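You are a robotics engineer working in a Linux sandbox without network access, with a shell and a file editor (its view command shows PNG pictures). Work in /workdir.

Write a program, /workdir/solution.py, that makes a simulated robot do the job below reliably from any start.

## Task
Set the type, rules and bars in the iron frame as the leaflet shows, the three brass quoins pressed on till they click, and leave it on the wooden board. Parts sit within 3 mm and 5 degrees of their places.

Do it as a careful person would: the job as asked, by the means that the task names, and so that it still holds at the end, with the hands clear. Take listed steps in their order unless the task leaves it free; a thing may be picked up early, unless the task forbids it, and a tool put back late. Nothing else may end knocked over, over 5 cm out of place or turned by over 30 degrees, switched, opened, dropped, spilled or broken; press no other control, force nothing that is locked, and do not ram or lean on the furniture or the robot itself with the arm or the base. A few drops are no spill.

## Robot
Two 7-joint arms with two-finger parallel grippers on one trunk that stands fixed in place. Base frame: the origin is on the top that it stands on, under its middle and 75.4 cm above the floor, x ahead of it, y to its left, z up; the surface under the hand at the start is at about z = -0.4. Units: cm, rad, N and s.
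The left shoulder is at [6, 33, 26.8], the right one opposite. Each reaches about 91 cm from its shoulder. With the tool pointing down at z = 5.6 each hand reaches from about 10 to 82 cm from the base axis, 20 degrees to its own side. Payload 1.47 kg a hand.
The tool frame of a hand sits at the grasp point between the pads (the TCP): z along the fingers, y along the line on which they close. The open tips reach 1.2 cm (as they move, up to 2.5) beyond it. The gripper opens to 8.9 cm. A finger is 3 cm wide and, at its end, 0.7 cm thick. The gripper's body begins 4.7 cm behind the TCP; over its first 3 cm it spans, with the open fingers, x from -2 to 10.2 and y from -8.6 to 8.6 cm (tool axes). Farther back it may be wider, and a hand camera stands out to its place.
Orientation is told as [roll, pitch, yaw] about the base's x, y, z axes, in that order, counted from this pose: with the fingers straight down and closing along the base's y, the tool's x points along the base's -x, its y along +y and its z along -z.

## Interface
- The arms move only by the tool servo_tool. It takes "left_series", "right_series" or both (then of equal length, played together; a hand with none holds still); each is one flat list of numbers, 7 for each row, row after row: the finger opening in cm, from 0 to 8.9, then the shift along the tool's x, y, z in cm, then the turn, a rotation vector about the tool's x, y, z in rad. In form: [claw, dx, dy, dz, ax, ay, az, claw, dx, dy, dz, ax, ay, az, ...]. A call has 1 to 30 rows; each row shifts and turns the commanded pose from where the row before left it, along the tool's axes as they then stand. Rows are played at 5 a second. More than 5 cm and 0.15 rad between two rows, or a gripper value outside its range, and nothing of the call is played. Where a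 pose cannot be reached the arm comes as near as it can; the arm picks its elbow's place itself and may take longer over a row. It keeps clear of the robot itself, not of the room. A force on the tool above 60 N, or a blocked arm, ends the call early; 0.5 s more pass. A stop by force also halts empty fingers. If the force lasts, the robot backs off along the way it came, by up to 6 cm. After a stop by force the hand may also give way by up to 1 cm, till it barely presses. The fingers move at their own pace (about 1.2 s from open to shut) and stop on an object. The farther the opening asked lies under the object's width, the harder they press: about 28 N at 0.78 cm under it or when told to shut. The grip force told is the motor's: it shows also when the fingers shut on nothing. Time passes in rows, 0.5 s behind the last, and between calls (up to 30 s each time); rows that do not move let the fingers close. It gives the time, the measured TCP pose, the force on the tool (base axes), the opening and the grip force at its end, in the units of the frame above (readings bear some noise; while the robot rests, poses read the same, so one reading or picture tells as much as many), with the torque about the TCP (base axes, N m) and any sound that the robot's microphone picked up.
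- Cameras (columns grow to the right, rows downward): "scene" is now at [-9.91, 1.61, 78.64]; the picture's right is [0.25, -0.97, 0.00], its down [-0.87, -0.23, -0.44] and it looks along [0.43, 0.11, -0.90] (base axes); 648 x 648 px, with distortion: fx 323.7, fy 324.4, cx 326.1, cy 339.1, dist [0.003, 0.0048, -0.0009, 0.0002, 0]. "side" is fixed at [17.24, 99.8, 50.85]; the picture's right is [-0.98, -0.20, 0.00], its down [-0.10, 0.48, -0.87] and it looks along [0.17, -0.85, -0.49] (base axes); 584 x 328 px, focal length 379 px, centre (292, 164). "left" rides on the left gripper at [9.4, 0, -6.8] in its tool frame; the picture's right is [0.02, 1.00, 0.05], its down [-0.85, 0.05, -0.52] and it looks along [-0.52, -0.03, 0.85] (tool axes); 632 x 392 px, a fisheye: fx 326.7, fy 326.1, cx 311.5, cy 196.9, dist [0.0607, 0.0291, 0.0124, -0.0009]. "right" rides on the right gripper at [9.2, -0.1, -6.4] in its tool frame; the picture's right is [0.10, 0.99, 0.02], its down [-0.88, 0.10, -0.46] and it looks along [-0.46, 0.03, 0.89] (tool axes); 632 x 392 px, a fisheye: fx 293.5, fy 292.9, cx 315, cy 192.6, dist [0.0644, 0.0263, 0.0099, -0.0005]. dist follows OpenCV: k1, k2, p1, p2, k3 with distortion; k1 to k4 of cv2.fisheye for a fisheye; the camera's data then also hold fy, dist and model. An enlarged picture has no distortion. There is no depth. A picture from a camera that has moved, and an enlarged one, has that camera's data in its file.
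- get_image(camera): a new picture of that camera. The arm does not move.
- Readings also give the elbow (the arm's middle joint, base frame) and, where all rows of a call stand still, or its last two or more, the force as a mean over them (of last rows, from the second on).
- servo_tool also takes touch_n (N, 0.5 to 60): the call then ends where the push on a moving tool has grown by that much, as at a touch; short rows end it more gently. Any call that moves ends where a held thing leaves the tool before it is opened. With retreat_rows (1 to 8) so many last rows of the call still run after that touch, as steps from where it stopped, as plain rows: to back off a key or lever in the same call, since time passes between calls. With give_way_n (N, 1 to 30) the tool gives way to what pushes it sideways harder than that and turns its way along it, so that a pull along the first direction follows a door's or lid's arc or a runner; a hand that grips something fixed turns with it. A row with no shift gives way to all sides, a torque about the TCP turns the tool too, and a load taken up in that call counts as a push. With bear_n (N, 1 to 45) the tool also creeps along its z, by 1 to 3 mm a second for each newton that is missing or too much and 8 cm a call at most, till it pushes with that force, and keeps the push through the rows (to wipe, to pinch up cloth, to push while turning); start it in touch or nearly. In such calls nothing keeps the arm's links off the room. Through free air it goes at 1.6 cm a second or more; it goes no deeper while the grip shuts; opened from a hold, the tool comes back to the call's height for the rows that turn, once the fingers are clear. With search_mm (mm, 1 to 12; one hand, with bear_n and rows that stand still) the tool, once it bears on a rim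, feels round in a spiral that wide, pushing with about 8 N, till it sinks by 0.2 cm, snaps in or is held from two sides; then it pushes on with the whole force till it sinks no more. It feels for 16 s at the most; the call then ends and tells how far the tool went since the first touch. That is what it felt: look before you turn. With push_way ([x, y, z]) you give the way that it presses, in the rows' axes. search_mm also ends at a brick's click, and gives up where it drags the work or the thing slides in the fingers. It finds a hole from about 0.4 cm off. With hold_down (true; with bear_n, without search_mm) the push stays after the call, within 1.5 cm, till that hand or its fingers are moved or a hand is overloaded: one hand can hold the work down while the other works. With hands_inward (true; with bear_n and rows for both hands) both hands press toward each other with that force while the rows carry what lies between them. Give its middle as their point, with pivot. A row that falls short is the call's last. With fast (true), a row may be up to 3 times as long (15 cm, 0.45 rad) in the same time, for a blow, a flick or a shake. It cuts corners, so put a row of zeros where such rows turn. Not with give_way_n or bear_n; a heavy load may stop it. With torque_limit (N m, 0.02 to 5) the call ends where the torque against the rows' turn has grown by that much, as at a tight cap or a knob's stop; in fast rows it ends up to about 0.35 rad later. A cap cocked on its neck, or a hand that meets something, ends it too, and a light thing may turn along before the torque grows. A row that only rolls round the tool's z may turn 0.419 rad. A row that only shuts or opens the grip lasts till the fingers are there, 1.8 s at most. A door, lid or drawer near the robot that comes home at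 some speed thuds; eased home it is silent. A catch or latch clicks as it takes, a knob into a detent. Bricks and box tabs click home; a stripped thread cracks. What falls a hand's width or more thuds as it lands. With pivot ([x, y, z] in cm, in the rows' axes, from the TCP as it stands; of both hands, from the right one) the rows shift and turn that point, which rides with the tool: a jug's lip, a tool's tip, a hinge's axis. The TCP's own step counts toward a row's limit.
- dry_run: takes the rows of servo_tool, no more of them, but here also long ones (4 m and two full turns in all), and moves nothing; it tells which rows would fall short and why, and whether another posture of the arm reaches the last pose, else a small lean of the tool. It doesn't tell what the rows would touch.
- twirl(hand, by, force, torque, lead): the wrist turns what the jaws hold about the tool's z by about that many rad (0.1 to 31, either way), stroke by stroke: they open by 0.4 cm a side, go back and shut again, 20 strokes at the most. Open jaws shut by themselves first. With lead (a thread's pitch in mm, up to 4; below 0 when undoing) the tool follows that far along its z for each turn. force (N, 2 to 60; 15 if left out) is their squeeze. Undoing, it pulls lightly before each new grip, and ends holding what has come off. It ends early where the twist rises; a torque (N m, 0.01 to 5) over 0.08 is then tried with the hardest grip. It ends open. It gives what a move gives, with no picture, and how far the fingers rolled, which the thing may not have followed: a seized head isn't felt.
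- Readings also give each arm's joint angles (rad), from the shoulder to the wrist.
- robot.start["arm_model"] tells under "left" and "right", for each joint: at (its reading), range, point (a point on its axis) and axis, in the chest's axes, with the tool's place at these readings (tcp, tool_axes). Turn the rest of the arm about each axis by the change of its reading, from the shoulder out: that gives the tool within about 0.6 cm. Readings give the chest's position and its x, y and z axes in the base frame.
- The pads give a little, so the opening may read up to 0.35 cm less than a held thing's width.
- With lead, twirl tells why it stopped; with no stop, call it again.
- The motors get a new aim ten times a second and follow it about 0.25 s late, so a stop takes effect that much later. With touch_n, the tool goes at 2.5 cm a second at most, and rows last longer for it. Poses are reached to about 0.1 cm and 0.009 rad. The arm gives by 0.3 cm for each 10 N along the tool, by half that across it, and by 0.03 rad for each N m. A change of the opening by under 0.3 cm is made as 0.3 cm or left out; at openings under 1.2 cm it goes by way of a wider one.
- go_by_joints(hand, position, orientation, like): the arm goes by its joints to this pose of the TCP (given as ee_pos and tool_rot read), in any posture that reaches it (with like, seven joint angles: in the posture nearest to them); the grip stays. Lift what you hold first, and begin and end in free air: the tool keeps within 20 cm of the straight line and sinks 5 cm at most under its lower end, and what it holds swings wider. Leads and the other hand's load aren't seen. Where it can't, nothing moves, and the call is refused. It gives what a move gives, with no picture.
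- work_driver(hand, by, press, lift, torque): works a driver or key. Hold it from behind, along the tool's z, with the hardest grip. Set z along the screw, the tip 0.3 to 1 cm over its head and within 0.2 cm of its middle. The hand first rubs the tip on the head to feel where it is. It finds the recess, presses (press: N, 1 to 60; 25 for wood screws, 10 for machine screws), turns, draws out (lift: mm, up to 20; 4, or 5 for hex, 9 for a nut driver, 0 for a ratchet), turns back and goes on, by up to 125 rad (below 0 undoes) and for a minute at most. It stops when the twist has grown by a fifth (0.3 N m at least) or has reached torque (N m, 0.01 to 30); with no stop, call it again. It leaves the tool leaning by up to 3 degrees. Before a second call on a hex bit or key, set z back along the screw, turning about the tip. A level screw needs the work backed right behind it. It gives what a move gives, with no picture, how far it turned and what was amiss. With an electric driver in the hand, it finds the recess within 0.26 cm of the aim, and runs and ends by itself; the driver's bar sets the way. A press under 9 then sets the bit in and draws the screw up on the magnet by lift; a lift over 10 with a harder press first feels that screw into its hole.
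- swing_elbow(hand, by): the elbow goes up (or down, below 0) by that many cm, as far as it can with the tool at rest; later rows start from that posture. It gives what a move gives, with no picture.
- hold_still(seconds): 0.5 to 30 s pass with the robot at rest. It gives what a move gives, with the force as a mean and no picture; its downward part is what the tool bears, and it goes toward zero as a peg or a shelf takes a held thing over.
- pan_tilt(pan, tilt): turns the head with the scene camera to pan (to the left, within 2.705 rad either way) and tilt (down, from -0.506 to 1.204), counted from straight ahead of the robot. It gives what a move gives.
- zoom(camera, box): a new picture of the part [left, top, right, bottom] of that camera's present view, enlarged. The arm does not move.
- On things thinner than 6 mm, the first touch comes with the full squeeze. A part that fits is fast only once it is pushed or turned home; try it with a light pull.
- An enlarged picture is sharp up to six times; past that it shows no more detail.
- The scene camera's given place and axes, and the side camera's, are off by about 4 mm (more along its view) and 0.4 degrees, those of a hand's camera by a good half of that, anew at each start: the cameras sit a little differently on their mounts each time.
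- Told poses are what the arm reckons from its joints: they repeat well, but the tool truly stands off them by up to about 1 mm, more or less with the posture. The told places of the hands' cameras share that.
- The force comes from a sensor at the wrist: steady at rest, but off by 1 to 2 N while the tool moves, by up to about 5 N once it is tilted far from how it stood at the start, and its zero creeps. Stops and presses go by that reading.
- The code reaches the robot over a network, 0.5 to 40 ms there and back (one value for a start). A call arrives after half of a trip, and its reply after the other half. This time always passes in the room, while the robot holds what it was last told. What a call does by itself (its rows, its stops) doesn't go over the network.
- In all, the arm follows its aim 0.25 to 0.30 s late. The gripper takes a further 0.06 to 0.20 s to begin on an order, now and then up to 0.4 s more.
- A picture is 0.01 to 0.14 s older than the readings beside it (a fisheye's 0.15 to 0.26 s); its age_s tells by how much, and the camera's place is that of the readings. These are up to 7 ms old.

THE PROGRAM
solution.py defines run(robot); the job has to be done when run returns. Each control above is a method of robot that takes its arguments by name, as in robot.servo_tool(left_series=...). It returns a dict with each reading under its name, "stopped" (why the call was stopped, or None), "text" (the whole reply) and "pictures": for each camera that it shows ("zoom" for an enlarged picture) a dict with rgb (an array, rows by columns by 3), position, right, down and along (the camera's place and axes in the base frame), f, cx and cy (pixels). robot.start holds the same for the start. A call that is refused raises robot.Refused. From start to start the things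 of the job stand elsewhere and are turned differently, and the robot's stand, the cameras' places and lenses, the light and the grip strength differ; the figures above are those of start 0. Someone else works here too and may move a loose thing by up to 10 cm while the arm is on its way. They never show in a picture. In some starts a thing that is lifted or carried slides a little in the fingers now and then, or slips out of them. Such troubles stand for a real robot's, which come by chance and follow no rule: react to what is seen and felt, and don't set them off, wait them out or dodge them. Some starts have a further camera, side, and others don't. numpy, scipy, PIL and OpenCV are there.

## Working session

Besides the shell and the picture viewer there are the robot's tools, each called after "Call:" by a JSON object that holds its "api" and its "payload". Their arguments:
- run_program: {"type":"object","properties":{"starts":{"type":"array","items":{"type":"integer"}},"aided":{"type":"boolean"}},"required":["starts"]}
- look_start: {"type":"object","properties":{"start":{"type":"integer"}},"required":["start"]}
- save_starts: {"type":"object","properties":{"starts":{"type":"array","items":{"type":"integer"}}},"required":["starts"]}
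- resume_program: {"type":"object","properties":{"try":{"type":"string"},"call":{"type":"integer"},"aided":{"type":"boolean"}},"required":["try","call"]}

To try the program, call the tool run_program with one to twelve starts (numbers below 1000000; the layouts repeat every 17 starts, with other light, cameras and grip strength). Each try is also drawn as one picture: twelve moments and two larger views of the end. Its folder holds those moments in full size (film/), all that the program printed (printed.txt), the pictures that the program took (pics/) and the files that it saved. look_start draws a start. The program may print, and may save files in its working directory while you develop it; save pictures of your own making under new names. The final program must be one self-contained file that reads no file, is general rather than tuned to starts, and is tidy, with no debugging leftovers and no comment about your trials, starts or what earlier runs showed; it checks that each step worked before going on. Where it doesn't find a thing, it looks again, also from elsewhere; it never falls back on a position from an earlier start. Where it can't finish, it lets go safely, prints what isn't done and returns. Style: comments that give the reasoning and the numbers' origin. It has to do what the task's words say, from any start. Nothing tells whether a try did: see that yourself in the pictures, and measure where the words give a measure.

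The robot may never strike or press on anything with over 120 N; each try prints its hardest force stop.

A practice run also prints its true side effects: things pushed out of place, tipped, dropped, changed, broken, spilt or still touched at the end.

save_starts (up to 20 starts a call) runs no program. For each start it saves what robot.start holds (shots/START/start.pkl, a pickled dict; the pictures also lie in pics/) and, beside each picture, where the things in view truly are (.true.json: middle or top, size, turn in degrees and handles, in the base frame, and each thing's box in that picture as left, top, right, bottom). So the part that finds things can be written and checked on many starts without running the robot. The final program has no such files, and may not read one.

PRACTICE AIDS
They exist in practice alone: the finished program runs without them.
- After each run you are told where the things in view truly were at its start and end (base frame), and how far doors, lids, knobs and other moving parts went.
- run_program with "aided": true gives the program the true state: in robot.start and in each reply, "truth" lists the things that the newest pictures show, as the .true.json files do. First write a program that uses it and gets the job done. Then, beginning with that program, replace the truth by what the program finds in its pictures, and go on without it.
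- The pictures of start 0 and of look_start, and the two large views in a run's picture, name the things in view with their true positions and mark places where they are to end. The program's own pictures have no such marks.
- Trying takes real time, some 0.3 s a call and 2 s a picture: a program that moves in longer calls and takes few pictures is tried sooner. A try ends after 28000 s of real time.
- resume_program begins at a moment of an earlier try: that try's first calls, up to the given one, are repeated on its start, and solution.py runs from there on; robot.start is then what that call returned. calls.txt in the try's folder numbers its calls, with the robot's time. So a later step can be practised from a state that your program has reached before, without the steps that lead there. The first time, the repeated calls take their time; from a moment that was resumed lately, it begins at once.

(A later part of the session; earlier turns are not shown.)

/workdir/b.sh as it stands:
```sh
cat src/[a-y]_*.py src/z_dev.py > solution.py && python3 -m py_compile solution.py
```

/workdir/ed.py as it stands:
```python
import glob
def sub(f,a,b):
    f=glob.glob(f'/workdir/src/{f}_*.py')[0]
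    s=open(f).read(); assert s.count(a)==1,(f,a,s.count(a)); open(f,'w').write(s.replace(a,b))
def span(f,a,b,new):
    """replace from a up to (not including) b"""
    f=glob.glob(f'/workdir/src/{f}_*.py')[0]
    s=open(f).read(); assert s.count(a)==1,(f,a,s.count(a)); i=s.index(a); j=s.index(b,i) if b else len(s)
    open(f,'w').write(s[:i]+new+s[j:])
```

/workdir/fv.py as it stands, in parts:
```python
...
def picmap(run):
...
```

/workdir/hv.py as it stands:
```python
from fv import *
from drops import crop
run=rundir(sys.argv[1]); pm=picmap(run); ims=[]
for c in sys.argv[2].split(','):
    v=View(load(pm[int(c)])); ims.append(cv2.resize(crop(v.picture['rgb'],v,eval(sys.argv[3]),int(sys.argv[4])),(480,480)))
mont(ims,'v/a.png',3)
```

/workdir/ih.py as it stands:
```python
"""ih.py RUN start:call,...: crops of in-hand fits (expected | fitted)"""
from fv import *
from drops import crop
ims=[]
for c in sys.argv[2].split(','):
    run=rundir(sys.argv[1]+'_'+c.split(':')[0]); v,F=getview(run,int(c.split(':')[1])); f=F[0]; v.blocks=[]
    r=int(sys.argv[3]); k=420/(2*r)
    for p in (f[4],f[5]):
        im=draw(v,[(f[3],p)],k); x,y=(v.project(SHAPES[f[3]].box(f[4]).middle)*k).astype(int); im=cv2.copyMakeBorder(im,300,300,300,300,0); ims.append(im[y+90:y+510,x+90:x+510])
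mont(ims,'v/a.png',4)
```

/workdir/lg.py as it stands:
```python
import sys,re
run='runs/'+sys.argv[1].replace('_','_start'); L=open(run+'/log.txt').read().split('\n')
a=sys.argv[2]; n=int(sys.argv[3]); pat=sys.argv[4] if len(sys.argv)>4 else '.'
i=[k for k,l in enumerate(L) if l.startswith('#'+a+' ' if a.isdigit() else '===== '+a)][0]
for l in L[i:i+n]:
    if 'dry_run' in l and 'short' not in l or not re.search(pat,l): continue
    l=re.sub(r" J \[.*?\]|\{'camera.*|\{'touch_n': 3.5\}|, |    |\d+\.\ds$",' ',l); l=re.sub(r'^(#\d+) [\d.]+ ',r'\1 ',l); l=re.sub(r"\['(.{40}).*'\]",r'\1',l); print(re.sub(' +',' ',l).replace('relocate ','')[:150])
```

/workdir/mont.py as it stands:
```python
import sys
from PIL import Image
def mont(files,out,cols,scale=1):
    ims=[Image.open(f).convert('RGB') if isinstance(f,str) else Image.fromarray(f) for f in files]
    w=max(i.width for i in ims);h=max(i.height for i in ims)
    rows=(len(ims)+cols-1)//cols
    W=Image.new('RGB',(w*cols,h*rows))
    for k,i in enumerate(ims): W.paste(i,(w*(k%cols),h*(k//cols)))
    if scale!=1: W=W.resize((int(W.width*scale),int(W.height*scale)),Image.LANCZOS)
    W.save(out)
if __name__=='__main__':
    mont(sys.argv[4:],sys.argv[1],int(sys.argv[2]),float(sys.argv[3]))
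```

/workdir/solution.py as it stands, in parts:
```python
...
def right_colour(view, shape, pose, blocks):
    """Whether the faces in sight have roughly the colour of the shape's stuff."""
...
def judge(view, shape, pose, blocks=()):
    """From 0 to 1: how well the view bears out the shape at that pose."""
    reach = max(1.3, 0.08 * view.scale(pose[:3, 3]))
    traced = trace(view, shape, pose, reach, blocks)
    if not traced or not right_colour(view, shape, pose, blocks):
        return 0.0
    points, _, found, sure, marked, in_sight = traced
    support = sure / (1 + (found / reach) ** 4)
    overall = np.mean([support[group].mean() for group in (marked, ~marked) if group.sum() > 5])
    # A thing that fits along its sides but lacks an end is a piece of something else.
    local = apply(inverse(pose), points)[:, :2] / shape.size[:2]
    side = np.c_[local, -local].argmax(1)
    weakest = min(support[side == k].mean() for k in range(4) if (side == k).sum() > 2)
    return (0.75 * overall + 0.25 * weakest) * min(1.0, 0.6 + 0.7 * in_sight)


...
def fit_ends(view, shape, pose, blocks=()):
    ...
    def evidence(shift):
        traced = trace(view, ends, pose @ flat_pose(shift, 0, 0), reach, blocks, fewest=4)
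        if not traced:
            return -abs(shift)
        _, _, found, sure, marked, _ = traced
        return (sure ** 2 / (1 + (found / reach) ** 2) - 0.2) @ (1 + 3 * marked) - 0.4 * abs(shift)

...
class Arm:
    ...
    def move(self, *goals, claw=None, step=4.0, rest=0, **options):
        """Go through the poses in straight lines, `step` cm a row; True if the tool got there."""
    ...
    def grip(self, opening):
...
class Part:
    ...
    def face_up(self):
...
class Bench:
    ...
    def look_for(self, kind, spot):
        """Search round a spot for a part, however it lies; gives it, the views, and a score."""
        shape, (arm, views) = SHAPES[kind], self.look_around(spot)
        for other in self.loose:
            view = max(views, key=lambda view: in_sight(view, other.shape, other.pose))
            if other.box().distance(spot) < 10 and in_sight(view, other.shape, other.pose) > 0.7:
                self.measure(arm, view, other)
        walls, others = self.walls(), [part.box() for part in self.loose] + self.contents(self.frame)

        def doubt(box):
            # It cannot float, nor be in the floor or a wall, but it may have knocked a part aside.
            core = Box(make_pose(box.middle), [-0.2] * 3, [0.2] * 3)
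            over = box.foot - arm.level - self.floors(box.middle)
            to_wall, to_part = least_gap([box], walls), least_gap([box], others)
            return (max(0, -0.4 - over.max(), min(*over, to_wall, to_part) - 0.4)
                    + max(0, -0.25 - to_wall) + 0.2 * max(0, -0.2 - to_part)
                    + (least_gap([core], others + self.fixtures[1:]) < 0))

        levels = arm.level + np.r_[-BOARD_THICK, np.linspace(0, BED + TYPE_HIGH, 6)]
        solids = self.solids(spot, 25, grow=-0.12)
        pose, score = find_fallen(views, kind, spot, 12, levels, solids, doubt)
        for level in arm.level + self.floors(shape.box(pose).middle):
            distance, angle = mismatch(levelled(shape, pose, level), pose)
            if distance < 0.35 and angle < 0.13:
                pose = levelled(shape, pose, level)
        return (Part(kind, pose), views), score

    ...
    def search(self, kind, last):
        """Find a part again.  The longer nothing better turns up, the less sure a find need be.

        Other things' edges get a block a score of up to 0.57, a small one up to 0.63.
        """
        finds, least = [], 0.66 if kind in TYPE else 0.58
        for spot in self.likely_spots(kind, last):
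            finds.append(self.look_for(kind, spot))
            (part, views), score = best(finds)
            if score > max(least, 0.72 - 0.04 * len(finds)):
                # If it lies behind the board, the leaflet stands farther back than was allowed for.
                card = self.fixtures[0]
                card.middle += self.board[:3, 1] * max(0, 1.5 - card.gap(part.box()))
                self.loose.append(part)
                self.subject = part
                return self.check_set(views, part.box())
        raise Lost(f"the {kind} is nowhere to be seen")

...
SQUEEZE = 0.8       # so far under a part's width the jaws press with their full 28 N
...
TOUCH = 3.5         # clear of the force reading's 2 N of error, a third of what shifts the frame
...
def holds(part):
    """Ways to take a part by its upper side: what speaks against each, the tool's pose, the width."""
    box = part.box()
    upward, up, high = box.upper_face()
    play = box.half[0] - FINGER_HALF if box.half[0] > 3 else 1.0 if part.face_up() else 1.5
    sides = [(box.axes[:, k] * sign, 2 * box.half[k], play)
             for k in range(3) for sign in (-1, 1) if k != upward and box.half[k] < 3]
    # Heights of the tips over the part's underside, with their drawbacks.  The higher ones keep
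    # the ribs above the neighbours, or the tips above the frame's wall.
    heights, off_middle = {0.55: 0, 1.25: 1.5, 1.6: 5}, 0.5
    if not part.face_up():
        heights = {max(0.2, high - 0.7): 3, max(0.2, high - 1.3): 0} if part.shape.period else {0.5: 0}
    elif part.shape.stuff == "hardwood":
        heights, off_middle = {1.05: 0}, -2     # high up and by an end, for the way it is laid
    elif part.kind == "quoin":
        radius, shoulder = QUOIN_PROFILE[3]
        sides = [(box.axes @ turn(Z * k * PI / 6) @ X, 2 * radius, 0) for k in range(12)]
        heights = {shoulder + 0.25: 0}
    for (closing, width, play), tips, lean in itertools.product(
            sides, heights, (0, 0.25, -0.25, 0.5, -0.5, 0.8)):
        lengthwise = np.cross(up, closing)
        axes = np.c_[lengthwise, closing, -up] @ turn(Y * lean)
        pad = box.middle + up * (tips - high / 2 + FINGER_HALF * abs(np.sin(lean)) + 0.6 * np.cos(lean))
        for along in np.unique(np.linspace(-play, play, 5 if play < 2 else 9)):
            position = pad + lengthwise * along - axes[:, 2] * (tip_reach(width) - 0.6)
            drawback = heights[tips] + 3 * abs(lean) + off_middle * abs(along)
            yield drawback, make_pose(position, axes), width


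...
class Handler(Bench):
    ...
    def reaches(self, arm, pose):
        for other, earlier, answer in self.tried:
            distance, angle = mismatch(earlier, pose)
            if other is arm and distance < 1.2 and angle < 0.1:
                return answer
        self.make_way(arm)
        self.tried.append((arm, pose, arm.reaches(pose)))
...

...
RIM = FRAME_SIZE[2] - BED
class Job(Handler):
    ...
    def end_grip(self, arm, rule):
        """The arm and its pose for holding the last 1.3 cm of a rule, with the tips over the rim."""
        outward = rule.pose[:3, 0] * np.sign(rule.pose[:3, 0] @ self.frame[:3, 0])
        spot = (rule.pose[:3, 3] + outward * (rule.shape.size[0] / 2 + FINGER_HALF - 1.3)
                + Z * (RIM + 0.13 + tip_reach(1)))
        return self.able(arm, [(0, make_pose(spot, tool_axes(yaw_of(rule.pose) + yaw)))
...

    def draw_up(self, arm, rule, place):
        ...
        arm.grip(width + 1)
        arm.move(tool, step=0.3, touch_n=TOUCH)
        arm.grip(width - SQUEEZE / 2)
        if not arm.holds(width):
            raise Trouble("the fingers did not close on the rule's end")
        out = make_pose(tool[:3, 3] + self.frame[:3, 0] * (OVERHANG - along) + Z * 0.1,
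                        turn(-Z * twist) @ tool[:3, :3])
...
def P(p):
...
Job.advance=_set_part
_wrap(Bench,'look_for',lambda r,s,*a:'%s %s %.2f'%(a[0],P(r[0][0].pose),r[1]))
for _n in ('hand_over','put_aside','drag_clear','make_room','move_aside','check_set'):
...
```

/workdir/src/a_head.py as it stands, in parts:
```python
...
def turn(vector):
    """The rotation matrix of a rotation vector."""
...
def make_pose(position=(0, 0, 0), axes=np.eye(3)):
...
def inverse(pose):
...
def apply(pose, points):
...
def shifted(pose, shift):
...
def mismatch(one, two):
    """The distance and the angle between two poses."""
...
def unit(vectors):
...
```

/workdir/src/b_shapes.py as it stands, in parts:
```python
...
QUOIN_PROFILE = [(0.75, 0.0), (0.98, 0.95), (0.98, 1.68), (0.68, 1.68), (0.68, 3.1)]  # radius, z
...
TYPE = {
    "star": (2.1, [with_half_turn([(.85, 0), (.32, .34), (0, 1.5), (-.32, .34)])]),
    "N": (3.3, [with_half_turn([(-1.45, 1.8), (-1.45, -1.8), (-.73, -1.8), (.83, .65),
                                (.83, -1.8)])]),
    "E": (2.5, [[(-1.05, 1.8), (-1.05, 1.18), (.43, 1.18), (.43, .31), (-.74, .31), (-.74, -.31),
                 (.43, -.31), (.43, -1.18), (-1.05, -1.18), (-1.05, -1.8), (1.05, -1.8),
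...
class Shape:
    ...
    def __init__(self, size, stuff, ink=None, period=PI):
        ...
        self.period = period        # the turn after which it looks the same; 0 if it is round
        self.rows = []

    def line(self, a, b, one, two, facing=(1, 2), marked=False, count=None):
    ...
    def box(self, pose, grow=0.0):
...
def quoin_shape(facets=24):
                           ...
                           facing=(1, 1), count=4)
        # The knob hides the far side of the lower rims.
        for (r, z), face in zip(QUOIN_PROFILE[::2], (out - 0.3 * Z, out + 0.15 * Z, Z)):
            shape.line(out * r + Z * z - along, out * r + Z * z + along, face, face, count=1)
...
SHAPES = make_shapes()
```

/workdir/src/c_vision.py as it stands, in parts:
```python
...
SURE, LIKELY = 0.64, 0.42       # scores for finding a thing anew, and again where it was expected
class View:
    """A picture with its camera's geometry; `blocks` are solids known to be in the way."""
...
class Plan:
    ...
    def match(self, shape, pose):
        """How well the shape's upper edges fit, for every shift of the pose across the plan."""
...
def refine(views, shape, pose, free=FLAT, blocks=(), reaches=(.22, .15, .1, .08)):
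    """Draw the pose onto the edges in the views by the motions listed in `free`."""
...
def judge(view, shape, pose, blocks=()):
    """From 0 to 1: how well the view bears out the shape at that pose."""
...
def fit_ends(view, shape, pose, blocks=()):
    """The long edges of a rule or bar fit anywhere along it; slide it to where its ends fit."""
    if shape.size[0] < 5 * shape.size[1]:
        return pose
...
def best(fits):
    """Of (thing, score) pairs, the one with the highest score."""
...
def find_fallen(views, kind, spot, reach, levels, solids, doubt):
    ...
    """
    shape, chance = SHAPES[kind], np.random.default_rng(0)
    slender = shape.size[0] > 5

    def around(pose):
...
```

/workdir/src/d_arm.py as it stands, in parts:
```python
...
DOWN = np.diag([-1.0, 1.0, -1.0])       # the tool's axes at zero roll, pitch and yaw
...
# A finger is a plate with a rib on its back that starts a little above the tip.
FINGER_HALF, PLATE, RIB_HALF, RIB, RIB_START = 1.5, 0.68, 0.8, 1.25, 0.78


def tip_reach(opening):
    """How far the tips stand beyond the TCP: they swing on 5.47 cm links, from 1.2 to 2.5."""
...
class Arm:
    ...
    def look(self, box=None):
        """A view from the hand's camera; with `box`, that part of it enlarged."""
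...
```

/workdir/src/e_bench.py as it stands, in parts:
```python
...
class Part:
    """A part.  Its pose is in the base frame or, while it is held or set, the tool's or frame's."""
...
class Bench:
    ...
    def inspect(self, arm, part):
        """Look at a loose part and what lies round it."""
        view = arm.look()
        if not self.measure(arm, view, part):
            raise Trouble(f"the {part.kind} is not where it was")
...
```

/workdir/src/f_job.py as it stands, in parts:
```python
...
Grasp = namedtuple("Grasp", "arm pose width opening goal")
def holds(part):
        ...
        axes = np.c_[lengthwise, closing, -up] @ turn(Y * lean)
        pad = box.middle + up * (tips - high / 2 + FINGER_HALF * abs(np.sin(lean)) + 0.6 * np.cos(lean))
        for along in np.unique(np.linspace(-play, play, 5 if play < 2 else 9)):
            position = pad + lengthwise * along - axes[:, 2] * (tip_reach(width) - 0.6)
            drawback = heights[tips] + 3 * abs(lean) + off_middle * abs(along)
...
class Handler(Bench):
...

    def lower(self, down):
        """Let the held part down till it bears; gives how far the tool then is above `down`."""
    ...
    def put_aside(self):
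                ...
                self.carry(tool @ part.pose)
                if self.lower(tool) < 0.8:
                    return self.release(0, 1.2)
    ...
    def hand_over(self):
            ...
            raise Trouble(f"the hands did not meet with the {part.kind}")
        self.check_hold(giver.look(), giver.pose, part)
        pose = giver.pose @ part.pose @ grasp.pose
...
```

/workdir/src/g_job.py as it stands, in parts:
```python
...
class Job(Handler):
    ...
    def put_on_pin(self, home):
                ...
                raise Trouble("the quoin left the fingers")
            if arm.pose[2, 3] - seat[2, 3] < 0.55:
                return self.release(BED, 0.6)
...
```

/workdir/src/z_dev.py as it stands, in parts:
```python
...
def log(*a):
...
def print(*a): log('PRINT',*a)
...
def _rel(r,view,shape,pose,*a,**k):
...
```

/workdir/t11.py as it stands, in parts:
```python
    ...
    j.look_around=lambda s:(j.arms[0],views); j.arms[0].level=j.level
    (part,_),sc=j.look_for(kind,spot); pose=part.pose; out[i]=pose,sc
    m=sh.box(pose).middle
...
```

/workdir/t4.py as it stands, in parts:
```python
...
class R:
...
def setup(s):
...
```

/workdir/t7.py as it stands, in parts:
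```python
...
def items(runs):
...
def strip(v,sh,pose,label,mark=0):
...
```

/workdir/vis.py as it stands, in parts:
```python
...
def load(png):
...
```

View /workdir/v/a.png

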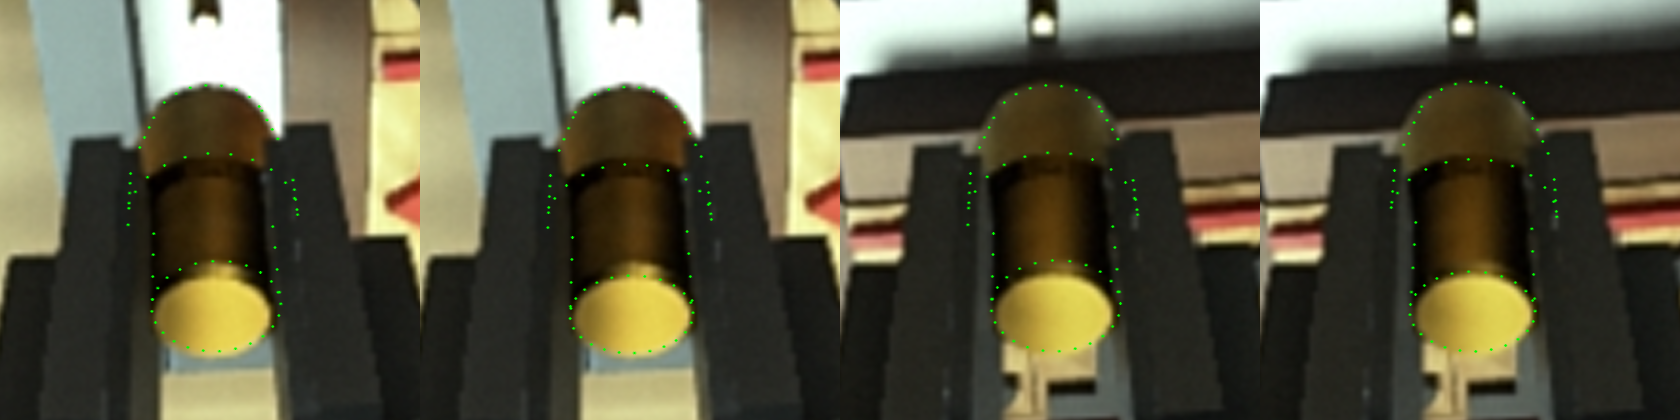

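```bash
cd /workdir && cat > /tmp/e1.py <<'EOF'
from ed import *
span('f','''        view = arm.look()
        self.check_hold(view, arm.pose, part)''','''    def lower(self, down):''','''        return self.check_hold()

    def check_hold(self):
        """See whether the held part has slid down between the pads or swung in them; gives the view."""
        (arm, _, width, _, _), part = self.held
        view, tool, shape = arm.look(), arm.pose, part.shape
        fingers, view.blocks = view.blocks, []      # the camera looks in between the pads
        was, pad, closing = tool @ part.pose, apply(tool, Z * (tip_reach(width) - PAD)), tool[:3, 1]
        down = unit(closing * closing[2] - Z)
        free = np.array([[*closing, 0, 0, 0], [0, 0, 0, *down], [*down, 0, 0, 0],
                         [*np.cross(closing, shape.box(was).middle - pad), *closing]])

        def moved(slide, swing):
            return make_pose(pad + slide * down, turn(swing * closing)) @ shifted(was, -pad)

        fits = []
        for start in itertools.product(np.linspace(0, 1, 5), np.linspace(-0.4, 0.4, 9)):
            pose = refine([view], shape, moved(*start), free)
            change = pose @ inverse(was)
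            slide = (apply(change, pad) - pad) @ down
            swing = Rotation.from_matrix(change[:3, :3]).as_rotvec() @ closing
            fits.append(((slide, swing), judge(view, shape, pose) - 0.1 * np.hypot(slide, 2 * swing)))
        (slide, swing), score = best(fits)
        log("    INHAND", part.kind, round(slide, 2), np.degrees(swing).round(1), round(score, 2))
        _rel((moved(slide, swing), score), view, shape, was, 0)
        # Less than 2 mm and 3 degrees is within what this view can tell.
        if score > LIKELY and (slide > 0.2 or abs(swing) > 0.05):
            log("    SLID", part.kind, round(slide, 2), np.degrees(swing).round(1))
            part.pose = inverse(tool) @ moved(slide, swing)
        view.blocks = fingers + [shape.box(tool @ part.pose, 0.2)]
        return view

''')
sub('f','self.check_hold(giver.look(), giver.pose, part)','self.check_hold()')
sub('f','+ 0.6 * np.cos(lean))','+ PAD * np.cos(lean))')
sub('f','(tip_reach(width) - 0.6)','(tip_reach(width) - PAD)')
sub('d','''FINGER_HALF, PLATE, RIB_HALF, RIB, RIB_START = 1.5, 0.68, 0.8, 1.25, 0.78
''','''FINGER_HALF, PLATE, RIB_HALF, RIB, RIB_START = 1.5, 0.68, 0.8, 1.25, 0.78
PAD = 0.6       # from the tip to the middle of the patch that holds a part
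''')
EOF
PYTHONPATH=. python3 /tmp/e1.py; sh b.sh; cat > t15.py <<'EOF'
"""in-hand fits offline"""
from fv import *
from st import *
import types,t4
def cases(pat):
    for run in sorted(glob.glob(pat)):
        L=open(run+'/log.txt').read().split('\n'); F=fits(run); pm=picmap(run)
        for i,l in enumerate(L):
            if 'INHAND' not in l: continue
            c=int(L[i-1].split()[0][1:]); f=[f for f in F if f[0]==c][0]
            m=re.match(r"#\d+ \S+ (\w) (\[.*?\]) (\[.*?\]) F .* w (\S+)",L[i-2])
            if not m: continue
            tool=make_pose(eval(m[2]),Rotation.from_euler('xyz',eval(m[3]),degrees=True).as_matrix()@DOWN)
            v=View(load(pm[c])); v.eye,v.axes=f[1:3]
            old=[x.strip()[5:] for x in L[i+1:i+2] if 'SLID' in x]
            yield run[14:]+':'+str(c),v,tool,float(m[4]),f[3],f[4],old
if __name__=='__main__':
    j=setup(0); R={}; out=[]
    t4.log=lambda *a: out.append(a); t4._rel=lambda *a:None
    for name,v,tool,w,kind,was,old in cases('runs/'+sys.argv[1]+'*'):
        if len(sys.argv)>2 and sys.argv[2] not in kind: continue
        arm=types.SimpleNamespace(look=lambda:v,pose=tool); j.held=Grasp(arm,None,w,0,0),Part(kind,inverse(tool)@was); out.clear(); j.check_hold()
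        r=[float(x) for x in out[0][2:]]
        if old or len(out)>1 or r[2]<.45: print(name,kind,r,old)
        else: R.setdefault('type' if kind in TYPE else kind,[]).append(r)
    for k,r in R.items(): print(k,len(r),np.percentile(r,[0,10,50,90,100],axis=0).T.round(2).tolist())
EOF
OMP_NUM_THREADS=1 python3 t15.py 023
```

```text
153:77 rule [0.45, -2.0, 0.64] []
153:274 rule [0.74, -3.4, 0.57] []
153:574 U [-0.12, -2.5, 0.71] ['U [-0.11  0.    0.51] 13.8']
153:657 rule [0.32, -6.6, 0.61] []
153:691 long bar [0.29, 3.5, 0.91] []
153:719 short bar [-0.1, 4.4, 0.85] []
153:786 quoin [-0.08, 4.2, 0.7] ['quoin [-0.22 -0.    0.27] 6.7']
153:814 quoin [-0.06, 3.4, 0.69] ['quoin [-0.18  0.    0.22] 4.9']
153:842 quoin [-0.04, -0.6, 0.7] ['quoin [-0.35 -0.    0.35] 5.0']
154:57 rule [0.33, -0.7, 0.81] []
154:267 rule [0.05, -10.3, 0.67] ['rule [-0.3   0.    0.22] -12.9']
154:293 rule [0.37, -2.6, 0.63] []
154:310 rule [0.33, -0.9, 0.81] []
154:583 short bar [-0.1, 2.9, 0.74] []
154:685 quoin [-0.17, 3.7, 0.7] ['quoin [-0.21 -0.    0.13] 5.7']
156:55 rule [0.2, 0.4, 0.72] []
156:242 O [0.43, -1.0, 0.66] ['O [ 0.   -0.    0.43] -0.8']
156:292 rule [0.29, -0.2, 0.74] []
156:376 I [-0.12, -2.9, 0.79] []
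156:428 U [0.35, -4.0, 0.69] ['U [-0.03  0.    0.42] -2.5']
156:461 T [0.37, -2.5, 0.71] ['T [-0.07 -0.    0.49] -3.4']
156:517 rule [0.24, -0.1, 0.76] []
156:551 long bar [0.21, 2.9, 0.88] []
156:610 quoin [-0.04, 4.5, 0.74] []
156:674 quoin [-0.06, 4.2, 0.74] []
159:62 rule [0.08, -5.2, 0.7] []
159:290 rule [0.21, -0.3, 0.76] []
159:406 U [-0.16, -3.1, 0.71] []
159:523 long bar [0.25, 2.6, 0.92] []
159:584 quoin [-0.11, 3.3, 0.75] []
160:48 rule [0.91, -4.5, 0.67] []
160:259 rule [0.39, -3.9, 0.62] []
160:469 rule [0.42, -4.0, 0.63] []
160:572 short bar [-0.1, 4.3, 0.68] []
160:603 quoin [-0.16, 3.0, 0.72] []
160:636 quoin [-0.12, 2.5, 0.73] ['quoin [-0.24 -0.    0.21] 4.7']
160:676 quoin [0.01, 4.0, 0.71] ['quoin [0.02 0.   0.08] 4.7']
162:141 star [-0.01, 0.6, 0.81] ['star [-0.19 -0.    0.17] 1.0']
162:296 rule [0.29, -7.0, 0.61] []
162:529 long bar [0.31, 1.1, 0.83] []
162:588 quoin [-0.12, 3.8, 0.66] []
162:659 quoin [-0.11, 4.0, 0.72] []
164:279 rule [0.25, -5.8, 0.73] []
164:346 I [-0.21, -10.3, 0.74] []
164:372 D [0.35, 0.1, 0.75] ['D [-0.03 -0.    0.37] -0.3']
164:504 S [0.24, -1.0, 0.73] ['S [-0.08 -0.    0.3 ] -1.2']
164:682 quoin [-0.12, 3.6, 0.73] []
164:721 quoin [-0.13, 3.4, 0.77] []
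165:476 long bar [0.27, 3.1, 0.85] []
165:509 short bar [0.08, -3.5, 0.92] []
166:57 rule [0.58, -3.5, 0.5] []
166:314 rule [0.18, -4.3, 0.51] []
166:421 U [0.36, 0.7, 0.77] ['U [-0.06  0.    0.42] 0.4']
166:510 rule [0.51, -2.3, 0.5] []
166:572 short bar [-0.0, -3.6, 0.84] []
166:670 quoin [-0.1, 3.2, 0.71] []
168:278 rule [0.31, -2.6, 0.56] []
168:461 rule [0.25, -4.0, 0.62] []
168:498 long bar [0.15, 3.0, 0.85] ['long bar [-1.05  0.   -0.11] 7.3']
168:580 short bar [0.09, -4.3, 0.89] []
type 109 [[-0.09, -0.05, -0.01, 0.03, 0.1], [-2.8, -1.02, -0.1, 1.2, 2.4], [0.56, 0.69, 0.77, 0.84, 0.95]]
rule 12 [[-0.12, -0.06, 0.04, 0.18, 0.19], [-2.2, -0.9, -0.5, 1.95, 2.5], [0.5, 0.54, 0.69, 0.78, 0.82]]
long bar 5 [[-0.04, -0.04, 0.0, 0.04, 0.05], [-1.7, -0.5, 1.4, 2.28, 2.8], [0.81, 0.82, 0.83, 0.94, 0.96]]
quoin 15 [[-0.15, -0.11, -0.06, 0.04, 0.1], [-0.8, -0.22, 0.9, 1.8, 2.6], [0.66, 0.67, 0.72, 0.74, 0.75]]
short bar 4 [[-0.02, -0.01, 0.0, 0.02, 0.03], [-2.6, -2.6, -2.15, 0.4, 1.3], [0.8, 0.81, 0.86, 0.91, 0.92]]
```

```bash
cd /workdir && python3 lg.py 023_154 262 22 | cut -c1-120; python3 lg.py 023_153 573 9 | cut -c1-120;  python3 fv.py 023 153:574,153:-574,154:267,154:-267 1 2
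```

```text
#262 R [34.23 -39.05 5.91] [0 0 -91] F [0.4 0.0 -0.3] w 1.92 0.1 
#263 get_image 
 rule (34.25 -39.09 -0.09 y89.3 t0) 0.73 d0.02 
 choose_grasp right h-91 tilt0 w0.8 o1.86 (34.25 -39.09 -0.09 y89.3 t0) 
#264 R [34.26 -39.1 2.9] [0 0 -91] F [0.4 0.0 -0.4] w 1.92 0.0 
#265 R [34.26 -39.1 2.89] [0 0 -91] F [0.3 -0.1 -0.3] w 0.81 19.9 
#266 R [28.08 -16.61 6.99] [0 0 -91] F [0.2 0.0 -0.7] w 0.81 19.8 
#267 get_image 
 INHAND 0.56 0.67
 SLID rule [-0.3 0. 0.22] -12.9
 frame (27.15 -17.50 -0.09 y-90.9 t0) 0.83 d0.11 
 frame (27.15 -17.50 -0.09 y-90.9 t0) 0.83 d0.11 
#268 R [26.96 -17.63 6.63] [0 13 -91] F [0.0 0.2 -0.8] w 0.81 19.7 
#269 R [27.03 -17.64 5.0] [0 13 -91] F [0.1 0.3 -0.8] w 0.81 19.7 ["stopped in row 6 (right hand): the force on the tool
#270 R [27.95 -16.83 7.15] [0 13 -91] F [-0.1 0.4 -0.7] w 0.81 19.7 
#271 get_image 
 INHAND 0.71 0.7
 frame (27.11 -17.51 -0.09 y-90.9 t0) 0.82 d0.04 
 frame (27.11 -17.51 -0.09 y-90.9 t0) 0.82 d0.04 
#272 R [26.71 -17.73 6.69] [0 13 -91] F [0.0 0.4 -0.8] w 0.81 20.0 
#273 R [26.65 -17.75 4.72] [0 13 -91] F [-0.2 0.3 -0.9] w 0.81 20.0 ["stopped in row 6 (right hand): the force on the to
#274 R [28.0 -16.79 7.2] [0 13 -91] F [-0.2 0.3 -0.6] w 0.81 20.1 
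#573 L [28.56 13.48 7.78] [0 -28 -98] F [-0.7 -0.4 -0.2] w 4.21 27.7 
#574 get_image 
 INHAND 0.5 0.78
 SLID U [-0.11 0. 0.51] 13.8
 frame (30.29 12.77 0.50 y-97.8 t0) 0.51 d0.18 
 frame (30.29 12.77 0.50 y-97.8 t0) 0.51 d0.18 
#575 L [27.86 13.49 7.39] [0 -43 -98] F [-1.2 -0.6 0.1] w 4.21 27.3 
#576 L [27.88 13.53 4.35] [0 -42 -98] F [-0.8 -0.8 0.4] w 4.21 27.5 ["stopped in row 12 (left hand): the force on the to
#577 L [27.86 13.62 4.47] [0 -42 -98] F [-1.3 -0.6 -0.1] w 4.21 27.2 
```

View /workdir/v/a.png

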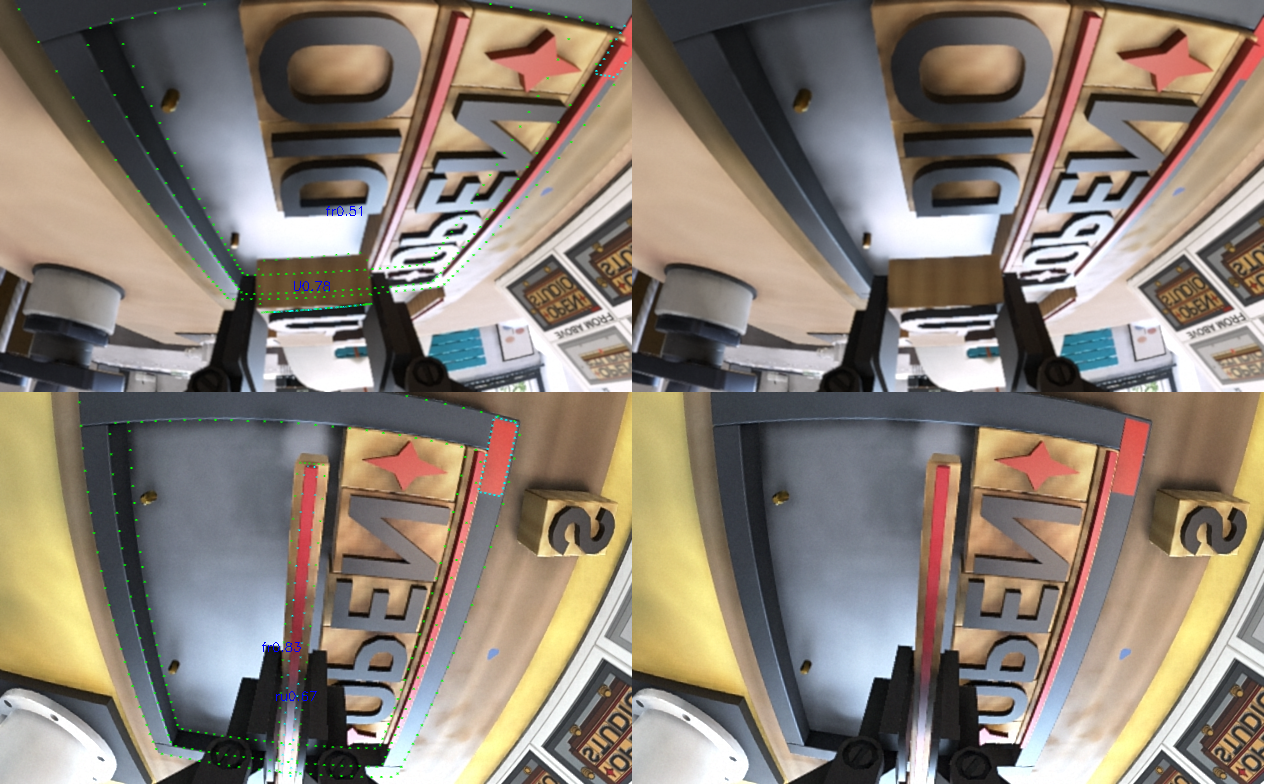

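```bash
cd /workdir && cat > /tmp/e1.py <<'EOF'
from ed import *
span('f','''    def check_hold(self):''','''    def lower(self, down):''','''    def check_hold(self):
        """See how far the held part has slid down between the pads; gives the view.

        A rule or bar runs straight under the camera, which cannot tell its depth: that is left to touch.
        """
        arm, part = self.held[0].arm, self.held[1]
        view, shape, was, closing = arm.look(), part.shape, arm.pose @ part.pose, arm.pose[:3, 1]
        fingers, view.blocks = view.blocks, []      # the camera looks in between the pads
        down = unit(closing * closing[2] - Z)
        free = np.array([[*closing, 0, 0, 0], [*down, 0, 0, 0], [0, 0, 0, *down]])
        poses = [refine([view], shape, shifted(was, down * far), free) for far in np.linspace(0, 1.2, 7)]
        pose, score = best((pose, judge(view, shape, pose) - 0.1 * mismatch(pose, was)[0]) for pose in poses)
        slide = (pose - was)[:3, 3] @ down
        log("    INHAND", part.kind, round(slide, 2), 0, round(score, 2))
        _rel((pose, score), view, shape, was, 0)
        if score > LIKELY and slide > 0.2 and not shape.slender:
            log("    SLID", part.kind, round(slide, 2))
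            part.pose = inverse(arm.pose) @ shifted(was, slide * down)
        view.blocks = fingers + [shape.box(arm.pose @ part.pose, 0.2)]
        return view

''')
sub('b','''        self.rows = []
''','''        self.slender, self.rows = size[0] > 5 * size[1], []
''')
sub('c','if shape.size[0] < 5 * shape.size[1]:','if not shape.slender:')
sub('c','''    shape, chance = SHAPES[kind], np.random.default_rng(0)
    slender = shape.size[0] > 5
''','''    shape, slender, chance = SHAPES[kind], SHAPES[kind].slender, np.random.default_rng(0)
''')
sub('f','''                if self.lower(tool) < 0.8:''','''                if self.lower(tool) < 1.6:''')
sub('g','arm.pose[2, 3] - seat[2, 3] < 0.55','arm.pose[2, 3] - seat[2, 3] < 0.45')
sub('b','''        # The knob hides the far side of the lower rims.
        for (r, z), face in zip(QUOIN_PROFILE[::2], (out - 0.3 * Z, out + 0.15 * Z, Z)):''','''        # The knob, whose top is bevelled, hides the far side of the lower rims.
        rims = [*QUOIN_PROFILE[:3:2], (0.62, high)]
        for (r, z), face in zip(rims, (out - 0.3 * Z, out + 0.15 * Z, Z)):''')
EOF
PYTHONPATH=. python3 /tmp/e1.py; sh b.sh; OMP_NUM_THREADS=1 python3 t15.py 023; python3 ih.py 023 153:842,159:644 55;  python3 lg.py 023_153 274 16 | cut -c1-120; python3 lg.py 023_153 719 18 | cut -c1-120
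```

```text
153:574 U [0.12, 0.0, 0.49] ['U [-0.11  0.    0.51] 13.8']
153:786 quoin [-0.08, 0.0, 0.67] ['quoin [-0.22 -0.    0.27] 6.7']
153:814 quoin [-0.09, 0.0, 0.66] ['quoin [-0.18  0.    0.22] 4.9']
153:842 quoin [-0.1, 0.0, 0.75] ['quoin [-0.35 -0.    0.35] 5.0']
154:267 rule [0.22, 0.0, 0.53] ['rule [-0.3   0.    0.22] -12.9']
154:685 quoin [-0.17, 0.0, 0.72] ['quoin [-0.21 -0.    0.13] 5.7']
156:242 O [0.44, 0.0, 0.65] ['O [ 0.   -0.    0.43] -0.8']
156:428 U [0.41, 0.0, 0.64] ['U [-0.03  0.    0.42] -2.5']
156:461 T [0.33, 0.0, 0.72] ['T [-0.07 -0.    0.49] -3.4']
160:636 quoin [-0.1, 0.0, 0.79] ['quoin [-0.24 -0.    0.21] 4.7']
160:676 quoin [0.06, 0.0, 0.64] ['quoin [0.02 0.   0.08] 4.7']
162:141 star [-0.02, 0.0, 0.79] ['star [-0.19 -0.    0.17] 1.0']
164:372 D [0.35, 0.0, 0.75] ['D [-0.03 -0.    0.37] -0.3']
164:504 S [0.26, 0.0, 0.74] ['S [-0.08 -0.    0.3 ] -1.2']
166:314 rule [0.56, 0.0, 0.44] []
166:421 U [0.35, 0.0, 0.76] ['U [-0.06  0.    0.42] 0.4']
168:498 long bar [-0.03, 0.0, 0.83] ['long bar [-1.05  0.   -0.11] 7.3']
rule 32 [[-0.32, 0.0, 0.22, 0.56, 0.61], [0.0, 0.0, 0.0, 0.0, 0.0], [0.45, 0.51, 0.64, 0.77, 0.8]]
type 112 [[-0.1, -0.05, -0.01, 0.03, 0.11], [0.0, 0.0, 0.0, 0.0, 0.0], [0.58, 0.68, 0.75, 0.83, 0.92]]
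long bar 10 [[-0.12, -0.1, -0.02, 0.03, 0.03], [0.0, 0.0, 0.0, 0.0, 0.0], [0.81, 0.81, 0.85, 0.91, 0.96]]
short bar 10 [[-0.05, -0.04, -0.02, 0.01, 0.01], [0.0, 0.0, 0.0, 0.0, 0.0], [0.7, 0.74, 0.84, 0.9, 0.91]]
quoin 24 [[-0.16, -0.13, -0.08, -0.0, 0.01], [0.0, 0.0, 0.0, 0.0, 0.0], [0.58, 0.6, 0.72, 0.75, 0.82]]
#274 get_image 
 INHAND 0.59 0.65
 frame (30.29 12.67 0.53 y-97.8 t0) 0.75 d0.09 
 frame (30.29 12.67 0.53 y-97.8 t0) 0.75 d0.09 
#275 R [30.27 12.62 7.1] [0 0 -98] F [0.0 -0.1 -0.2] w 0.81 28.9 
#276 R [30.2 12.67 4.07] [0 0 -98] F [0.4 0.0 0.2] w 0.81 27.7 ["stopped in row 10 (right hand): the force on the tool c
#277 R [30.2 12.67 4.07] [0 0 -98] F [0.1 0.1 0.1] w 1.2 0.1 
#278 R [30.2 12.6 7.55] [0 0 -98] F [0.1 -0.1 0.1] w 1.2 0.0 
#280 R [29.15 4.52 8.59] [0 0 -98] F [0.1 -0.1 0.2] w 8.83 0.1 
#281 get_image 
 frame (30.29 12.74 0.53 y-97.4 t0) 0.80 d0.06 
 frame (30.29 12.74 0.53 y-97.4 t0) 0.80 d0.06 
 rule (30.16 12.41 1.03 y82.4 t0) 0.82 d0.25 
 GAPS rule [2.05 1.74] -0.2
#282 R [29.04 4.28 6.69] [0 0 -98] F [0.3 -0.1 0.2] w 1.79 0.0 
#719 get_image 
 INHAND 0.87 0.91
 frame (30.33 12.68 0.53 y-97.7 t0) 0.79 d0.02 
 frame (30.33 12.68 0.53 y-97.7 t0) 0.79 d0.02 
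#720 R [27.54 5.75 9.78] [0 -11 172] F [-0.4 -0.5 -0.2] w 1.2 20.4 
#721 R [27.49 5.75 6.21] [0 -11 172] F [-0.1 -0.3 0.0] w 1.2 20.4 
#722 R [27.49 5.73 6.2] [0 -11 172] F [-0.2 -0.1 0.1] w 1.52 0.1 
#723 R [27.52 5.83 9.72] [0 -10 172] F [0.0 -0.3 -0.2] w 1.52 0.1 
#725 R [31.26 8.48 7.83] [-11 0 172] F [-0.3 -0.5 0.0] w 8.88 0.1 
#726 get_image 
 frame (30.30 12.68 0.53 y-97.6 t0) 0.72 d0.04 
 frame (30.30 12.68 0.53 y-97.6 t0) 0.72 d0.04 
 short bar (30.53 5.30 1.03 y-7.9 t0) 0.79 d0.26 
 GAPS short bar [0.38 0.45] -0.3
#728 R [28.52 4.69 6.37] [17 0 -98] F [-0.5 -0.4 0.0] w 8.88 0.1 
#729 R [28.65 4.76 3.94] [18 0 -98] F [-0.3 -0.3 0.1] w 8.88 0.0 
```

```bash
cd /workdir && python3 lg.py 023_153 283 8 | cut -c1-130; python3 lg.py 023_153 730 9 | cut -c1-120;  python3 lg.py 023_153 290 70 "look_for|GAPS|PRINT|=====|>>|ST$" | head -12 | cut -c1-130;  python3 lg.py 023_153 486 14 | cut -c1-120; python3 fv.py 023 153:281,153:732,153:492,153:-492 1 2
```

```text
#283 R [29.04 4.29 6.69] [0 0 -98] F [0.2 -0.1 0.3] w 1.79 0.1 
#284 R [29.07 4.29 5.22] [0 0 -98] F [0.2 -0.3 0.2] w 1.79 0.0 
#285 R [29.09 4.36 5.41] [0 0 -98] F [-0.3 -0.7 5.2] w 0.32 14.5 
PRINT the fingers did not close on the rule's end
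===== rule 1
#286 L [30.46 53.64 25.98] [0 0 130] F [-0.1 0.1 0.1] w 8.83 0.1 
#287 L [30.46 53.64 25.98] [0 0 130] F [-0.4 0.2 0.2] w 8.83 0.0 
#288 L [30.46 53.64 25.98] [0 0 130] F [-0.4 0.2 0.2] w 8.83 0.1 
#730 R [29.44 4.58 3.92] [18 0 -98] F [-1.4 -0.3 -0.1] w 8.88 0.3 
#731 R [29.14 4.67 7.48] [18 0 -98] F [-0.5 -0.4 -0.1] w 8.88 0.2 
#732 get_image 
 frame (30.29 12.73 0.53 y-97.4 t0) 0.76 d0.05 
 frame (30.29 12.73 0.53 y-97.4 t0) 0.76 d0.05 
 short bar (30.98 5.24 1.03 y-7.9 t0) 0.00 d0.00 
 short bar (30.98 5.24 1.03 y-7.9 t0) 0.00 d0.00 
PRINT the short bar is not where it was put
===== short bar 1
 look_for rule (30.04 12.61 1.00 y-98.1 t0) 0.66 
#486 L [12.18 42.89 9.69] [0 -14 -104] F [-1.0 0.2 0.2] w 5.36 0.0 
#487 get_image 
 U (12.29 42.61 0.50 y-104.1 t0) 0.50 d0.25 
 U (11.94 41.81 -0.40 y-104.0 t0) 0.68 d0.68 
#488 dry_run left hand would fall short: row 1 2 (row
#489 dry_run left hand would fall short: row 6 7 (row
#490 dry_run left hand would fall short: row 6 7 (row
 choose_grasp left h-104 tilt-14 w4.2 o5.40 (11.94 41.81 -0.40 y-104.0 t0) 
#491 L [12.04 42.22 5.83] [0 -14 -104] F [-0.6 0.0 0.7] w 5.36 0.2 
#492 get_image 
 U (12.38 42.82 0.50 y-104.6 t0) 0.46 d1.10 
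 U (11.95 41.78 -0.40 y-104.1 t0) 0.63 d0.03 
 choose_grasp left h-104 tilt-14 w4.2 o5.40 (11.95 41.78 -0.40 y-104.2 t0) 
#493 L [12.11 42.21 3.56] [0 -14 -104] F [-0.8 0.0 0.2] w 5.36 0.0 ["left hand out of reach approached as far as the arm
```

View /workdir/v/a.png

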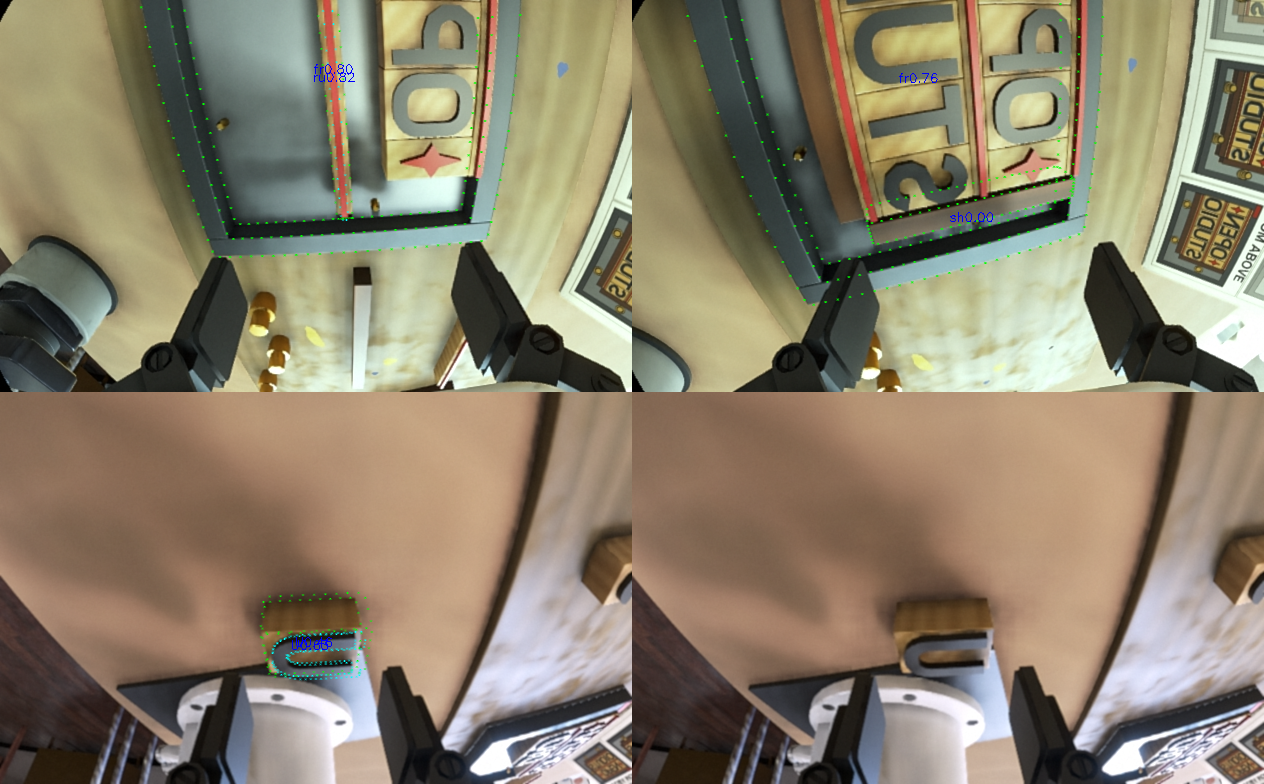

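```bash
cd /workdir && cat > /tmp/e1.py <<'EOF'
from ed import *
sub('g','''"""The arm and its pose for holding the last 1.3 cm of a rule, with the tips over the rim."""''','''"""The arm and its pose for holding the last 1.3 cm of a rule, with the tips on the rim."""''')
sub('g','Z * (RIM + 0.13 + tip_reach(1))','Z * (RIM + tip_reach(1))')
sub('g','''        arm.move(tool, step=0.3, touch_n=TOUCH)
        arm.grip(width - SQUEEZE / 2)''','''        arm.move(tool, step=0.2, touch_n=TOUCH)
        arm.grip(width - SQUEEZE / 2)''')
sub('g','''out = make_pose(tool[:3, 3] + self.frame''','''out = make_pose(arm.aim[:3, 3] + self.frame''')
sub('c','''    if not traced or not right_colour(view, shape, pose, blocks):
        return 0.0
''','''    if not traced:
        return 0.0
''')
sub('c','''    return (0.75 * overall + 0.25 * weakest) * min(1.0, 0.6 + 0.7 * in_sight)
''','''    score = (0.75 * overall + 0.25 * weakest) * min(1.0, 0.6 + 0.7 * in_sight)
    # Glare takes the colour away, but then only a very good fit will do.
    return score if right_colour(view, shape, pose, blocks) else 0.6 * score
''')
sub('f','distance < 1.2 and angle < 0.1','distance < 0.7 and angle < 0.1')
sub('f','''    if not part.face_up():
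        heights = {max(0.2, high - 0.7): 3, max(0.2, high - 1.3): 0} if part.shape.period else {0.5: 0}
''','''    if not part.face_up():
        heights = {max(0.2, high - 0.7): 3, max(0.2, high - (1.3 if part.shape.period else 1.5)): 0}
''')
sub('e','''            finds.append(self.look_for(kind, spot))
            (part, views), score = best(finds)
''','''            part, views, score = self.look_for(kind, spot)
            unmoved = np.linalg.norm(part.box().middle - last) < 0.7
            finds.append(((part, views), score + 0.1 * unmoved))
            (part, views), score = best(finds)
''')
sub('e','return (Part(kind, pose), views), score','return Part(kind, pose), views, score')
sub('z','P(r[0][0].pose),r[1])','P(r[0].pose),r[2])')
EOF
PYTHONPATH=. python3 /tmp/e1.py; sed -i 's/(part,_),sc=j.look_for/part,_,sc=j.look_for/' t11.py; sh b.sh; tail -30 runs/022_start144/solution.py | cut -c1-220; grep look_for runs/023_start153/log.txt | sed -n 5,8p; python3 fv.py 023 153:-863,153:-865,153:-867 0.7 3 || grep get_image runs/023_start153/log.txt | awk -F'[# ]' '$2>850 && $2<900 {printf "%s ",$2}'
```

```text
Job.let_go=_let_go
_run=run
def run(robot):
    t=_t.time()
    try: _run(Spy(robot))
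    except Exception: log(_tb.format_exc()); _b.print('CRASH',_tb.format_exc()[-400:])
    log('real',round(_t.time()-t),'cpu',round(_t.process_time()))

def run(robot):
    job=Job(Spy(robot)); job.get_ready(); arm=job.arms[1]; job.make_way(arm)
    for kind in ('long bar',):
      part=[p for p in job.loose if p.kind==kind][0]; L=part.shape.size[0]
      goal=job.frame@flat_pose(0,3.2 if kind=='long bar' else -2.5,BED)
      job.take(part,[goal,goal@flat_pose(0,0,0,PI)]); goal=job.held[0].goal; job.carry(goal); job.lower(goal@inverse(job.held[1].pose)); part=job.release(BED,1)
      for name,along,tips,H,tilt in (('end',L/2-1.5,1.05,2.48,1),('over',L/2-.25,.95,1.85,1)):
        o=[]
        for k in range(16):
          try:
            sg=np.sign(part.pose[:3,0]@job.frame[:3,0])
            tool=make_pose(apply(part.pose,(sg*along,0,tips+tip_reach(1.2))),tool_axes(yaw_of(part.pose)+(0 if sg>0 else PI)))
            arm.travel(shifted(tool,Z*3),tool[2,3]+3,2.4); job.close_on(part,Grasp(arm,tool,1.2,2.4,goal)); job.loose.remove(part); part=job.held[1]
            t=goal@inverse(part.pose); far=apply(goal,(-sg*L/2,0,0))
            if tilt: t=make_pose(far,turn(-job.frame[:3,1]*(H-tips-.05)/(L/2+along-1.5)))@shifted(t,-far)
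            t=shifted(t,Z*(arm.level+BED+H-min(b.foot for b in finger_boxes(t,1.2))))
            arm.rise(3); arm.move(shifted(t,Z*1.5),step=1); arm.move(t,step=.3,touch_n=TOUCH)
            part=job.release(BED); was=part.pose; arm.move(rest=2); v=arm.look()
            p,s=relocate(v,part.shape,was,1.5,job.in_the_way(part,was)); part.pose=p; d=inverse(was)@p
            o.append('%.2f,%.2f,%.1f/%.1f'%(d[0,3]*sg,d[1,3]*sg,np.degrees(yaw_of(d)),s))
          except Trouble as e: o.append(str(e)); arm.rise(5); break
        _b.print(kind,name,' '.join(o))
    look_for quoin (29.46 3.90 1.98 y-17.6 t90) 0.50 21.5s
    look_for quoin (29.39 3.85 1.98 y141.3 t90) 0.54 22.0s
    look_for quoin (29.58 3.87 2.01 y155.3 t90) 0.66 19.7s
    look_for quoin (29.41 3.88 1.98 y163.3 t90) 0.52 21.2s
863 878 880 882 889 Traceback (most recent call last):
  File "/workdir/fv.py", line 27, in <module>
    v,F=getview(run,abs(c)); ims.append(draw(v,[(f[3],f[5],f[6]) for f in F if c>0],k))
        ~~~~~~~^^^^^^^^^^^^
  File "/workdir/fv.py", line 19, in getview
    v=View(load(picmap(run)[c])); F=[f for f in fits(run) if f[0]==c]
                ~~~~~~~~~~~^^^
KeyError: 867
```

```bash
cd /workdir && python3 hv.py 023_153 878,880,882 "(30.5,3.7,2)" 70
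```

```text
(no output)
```

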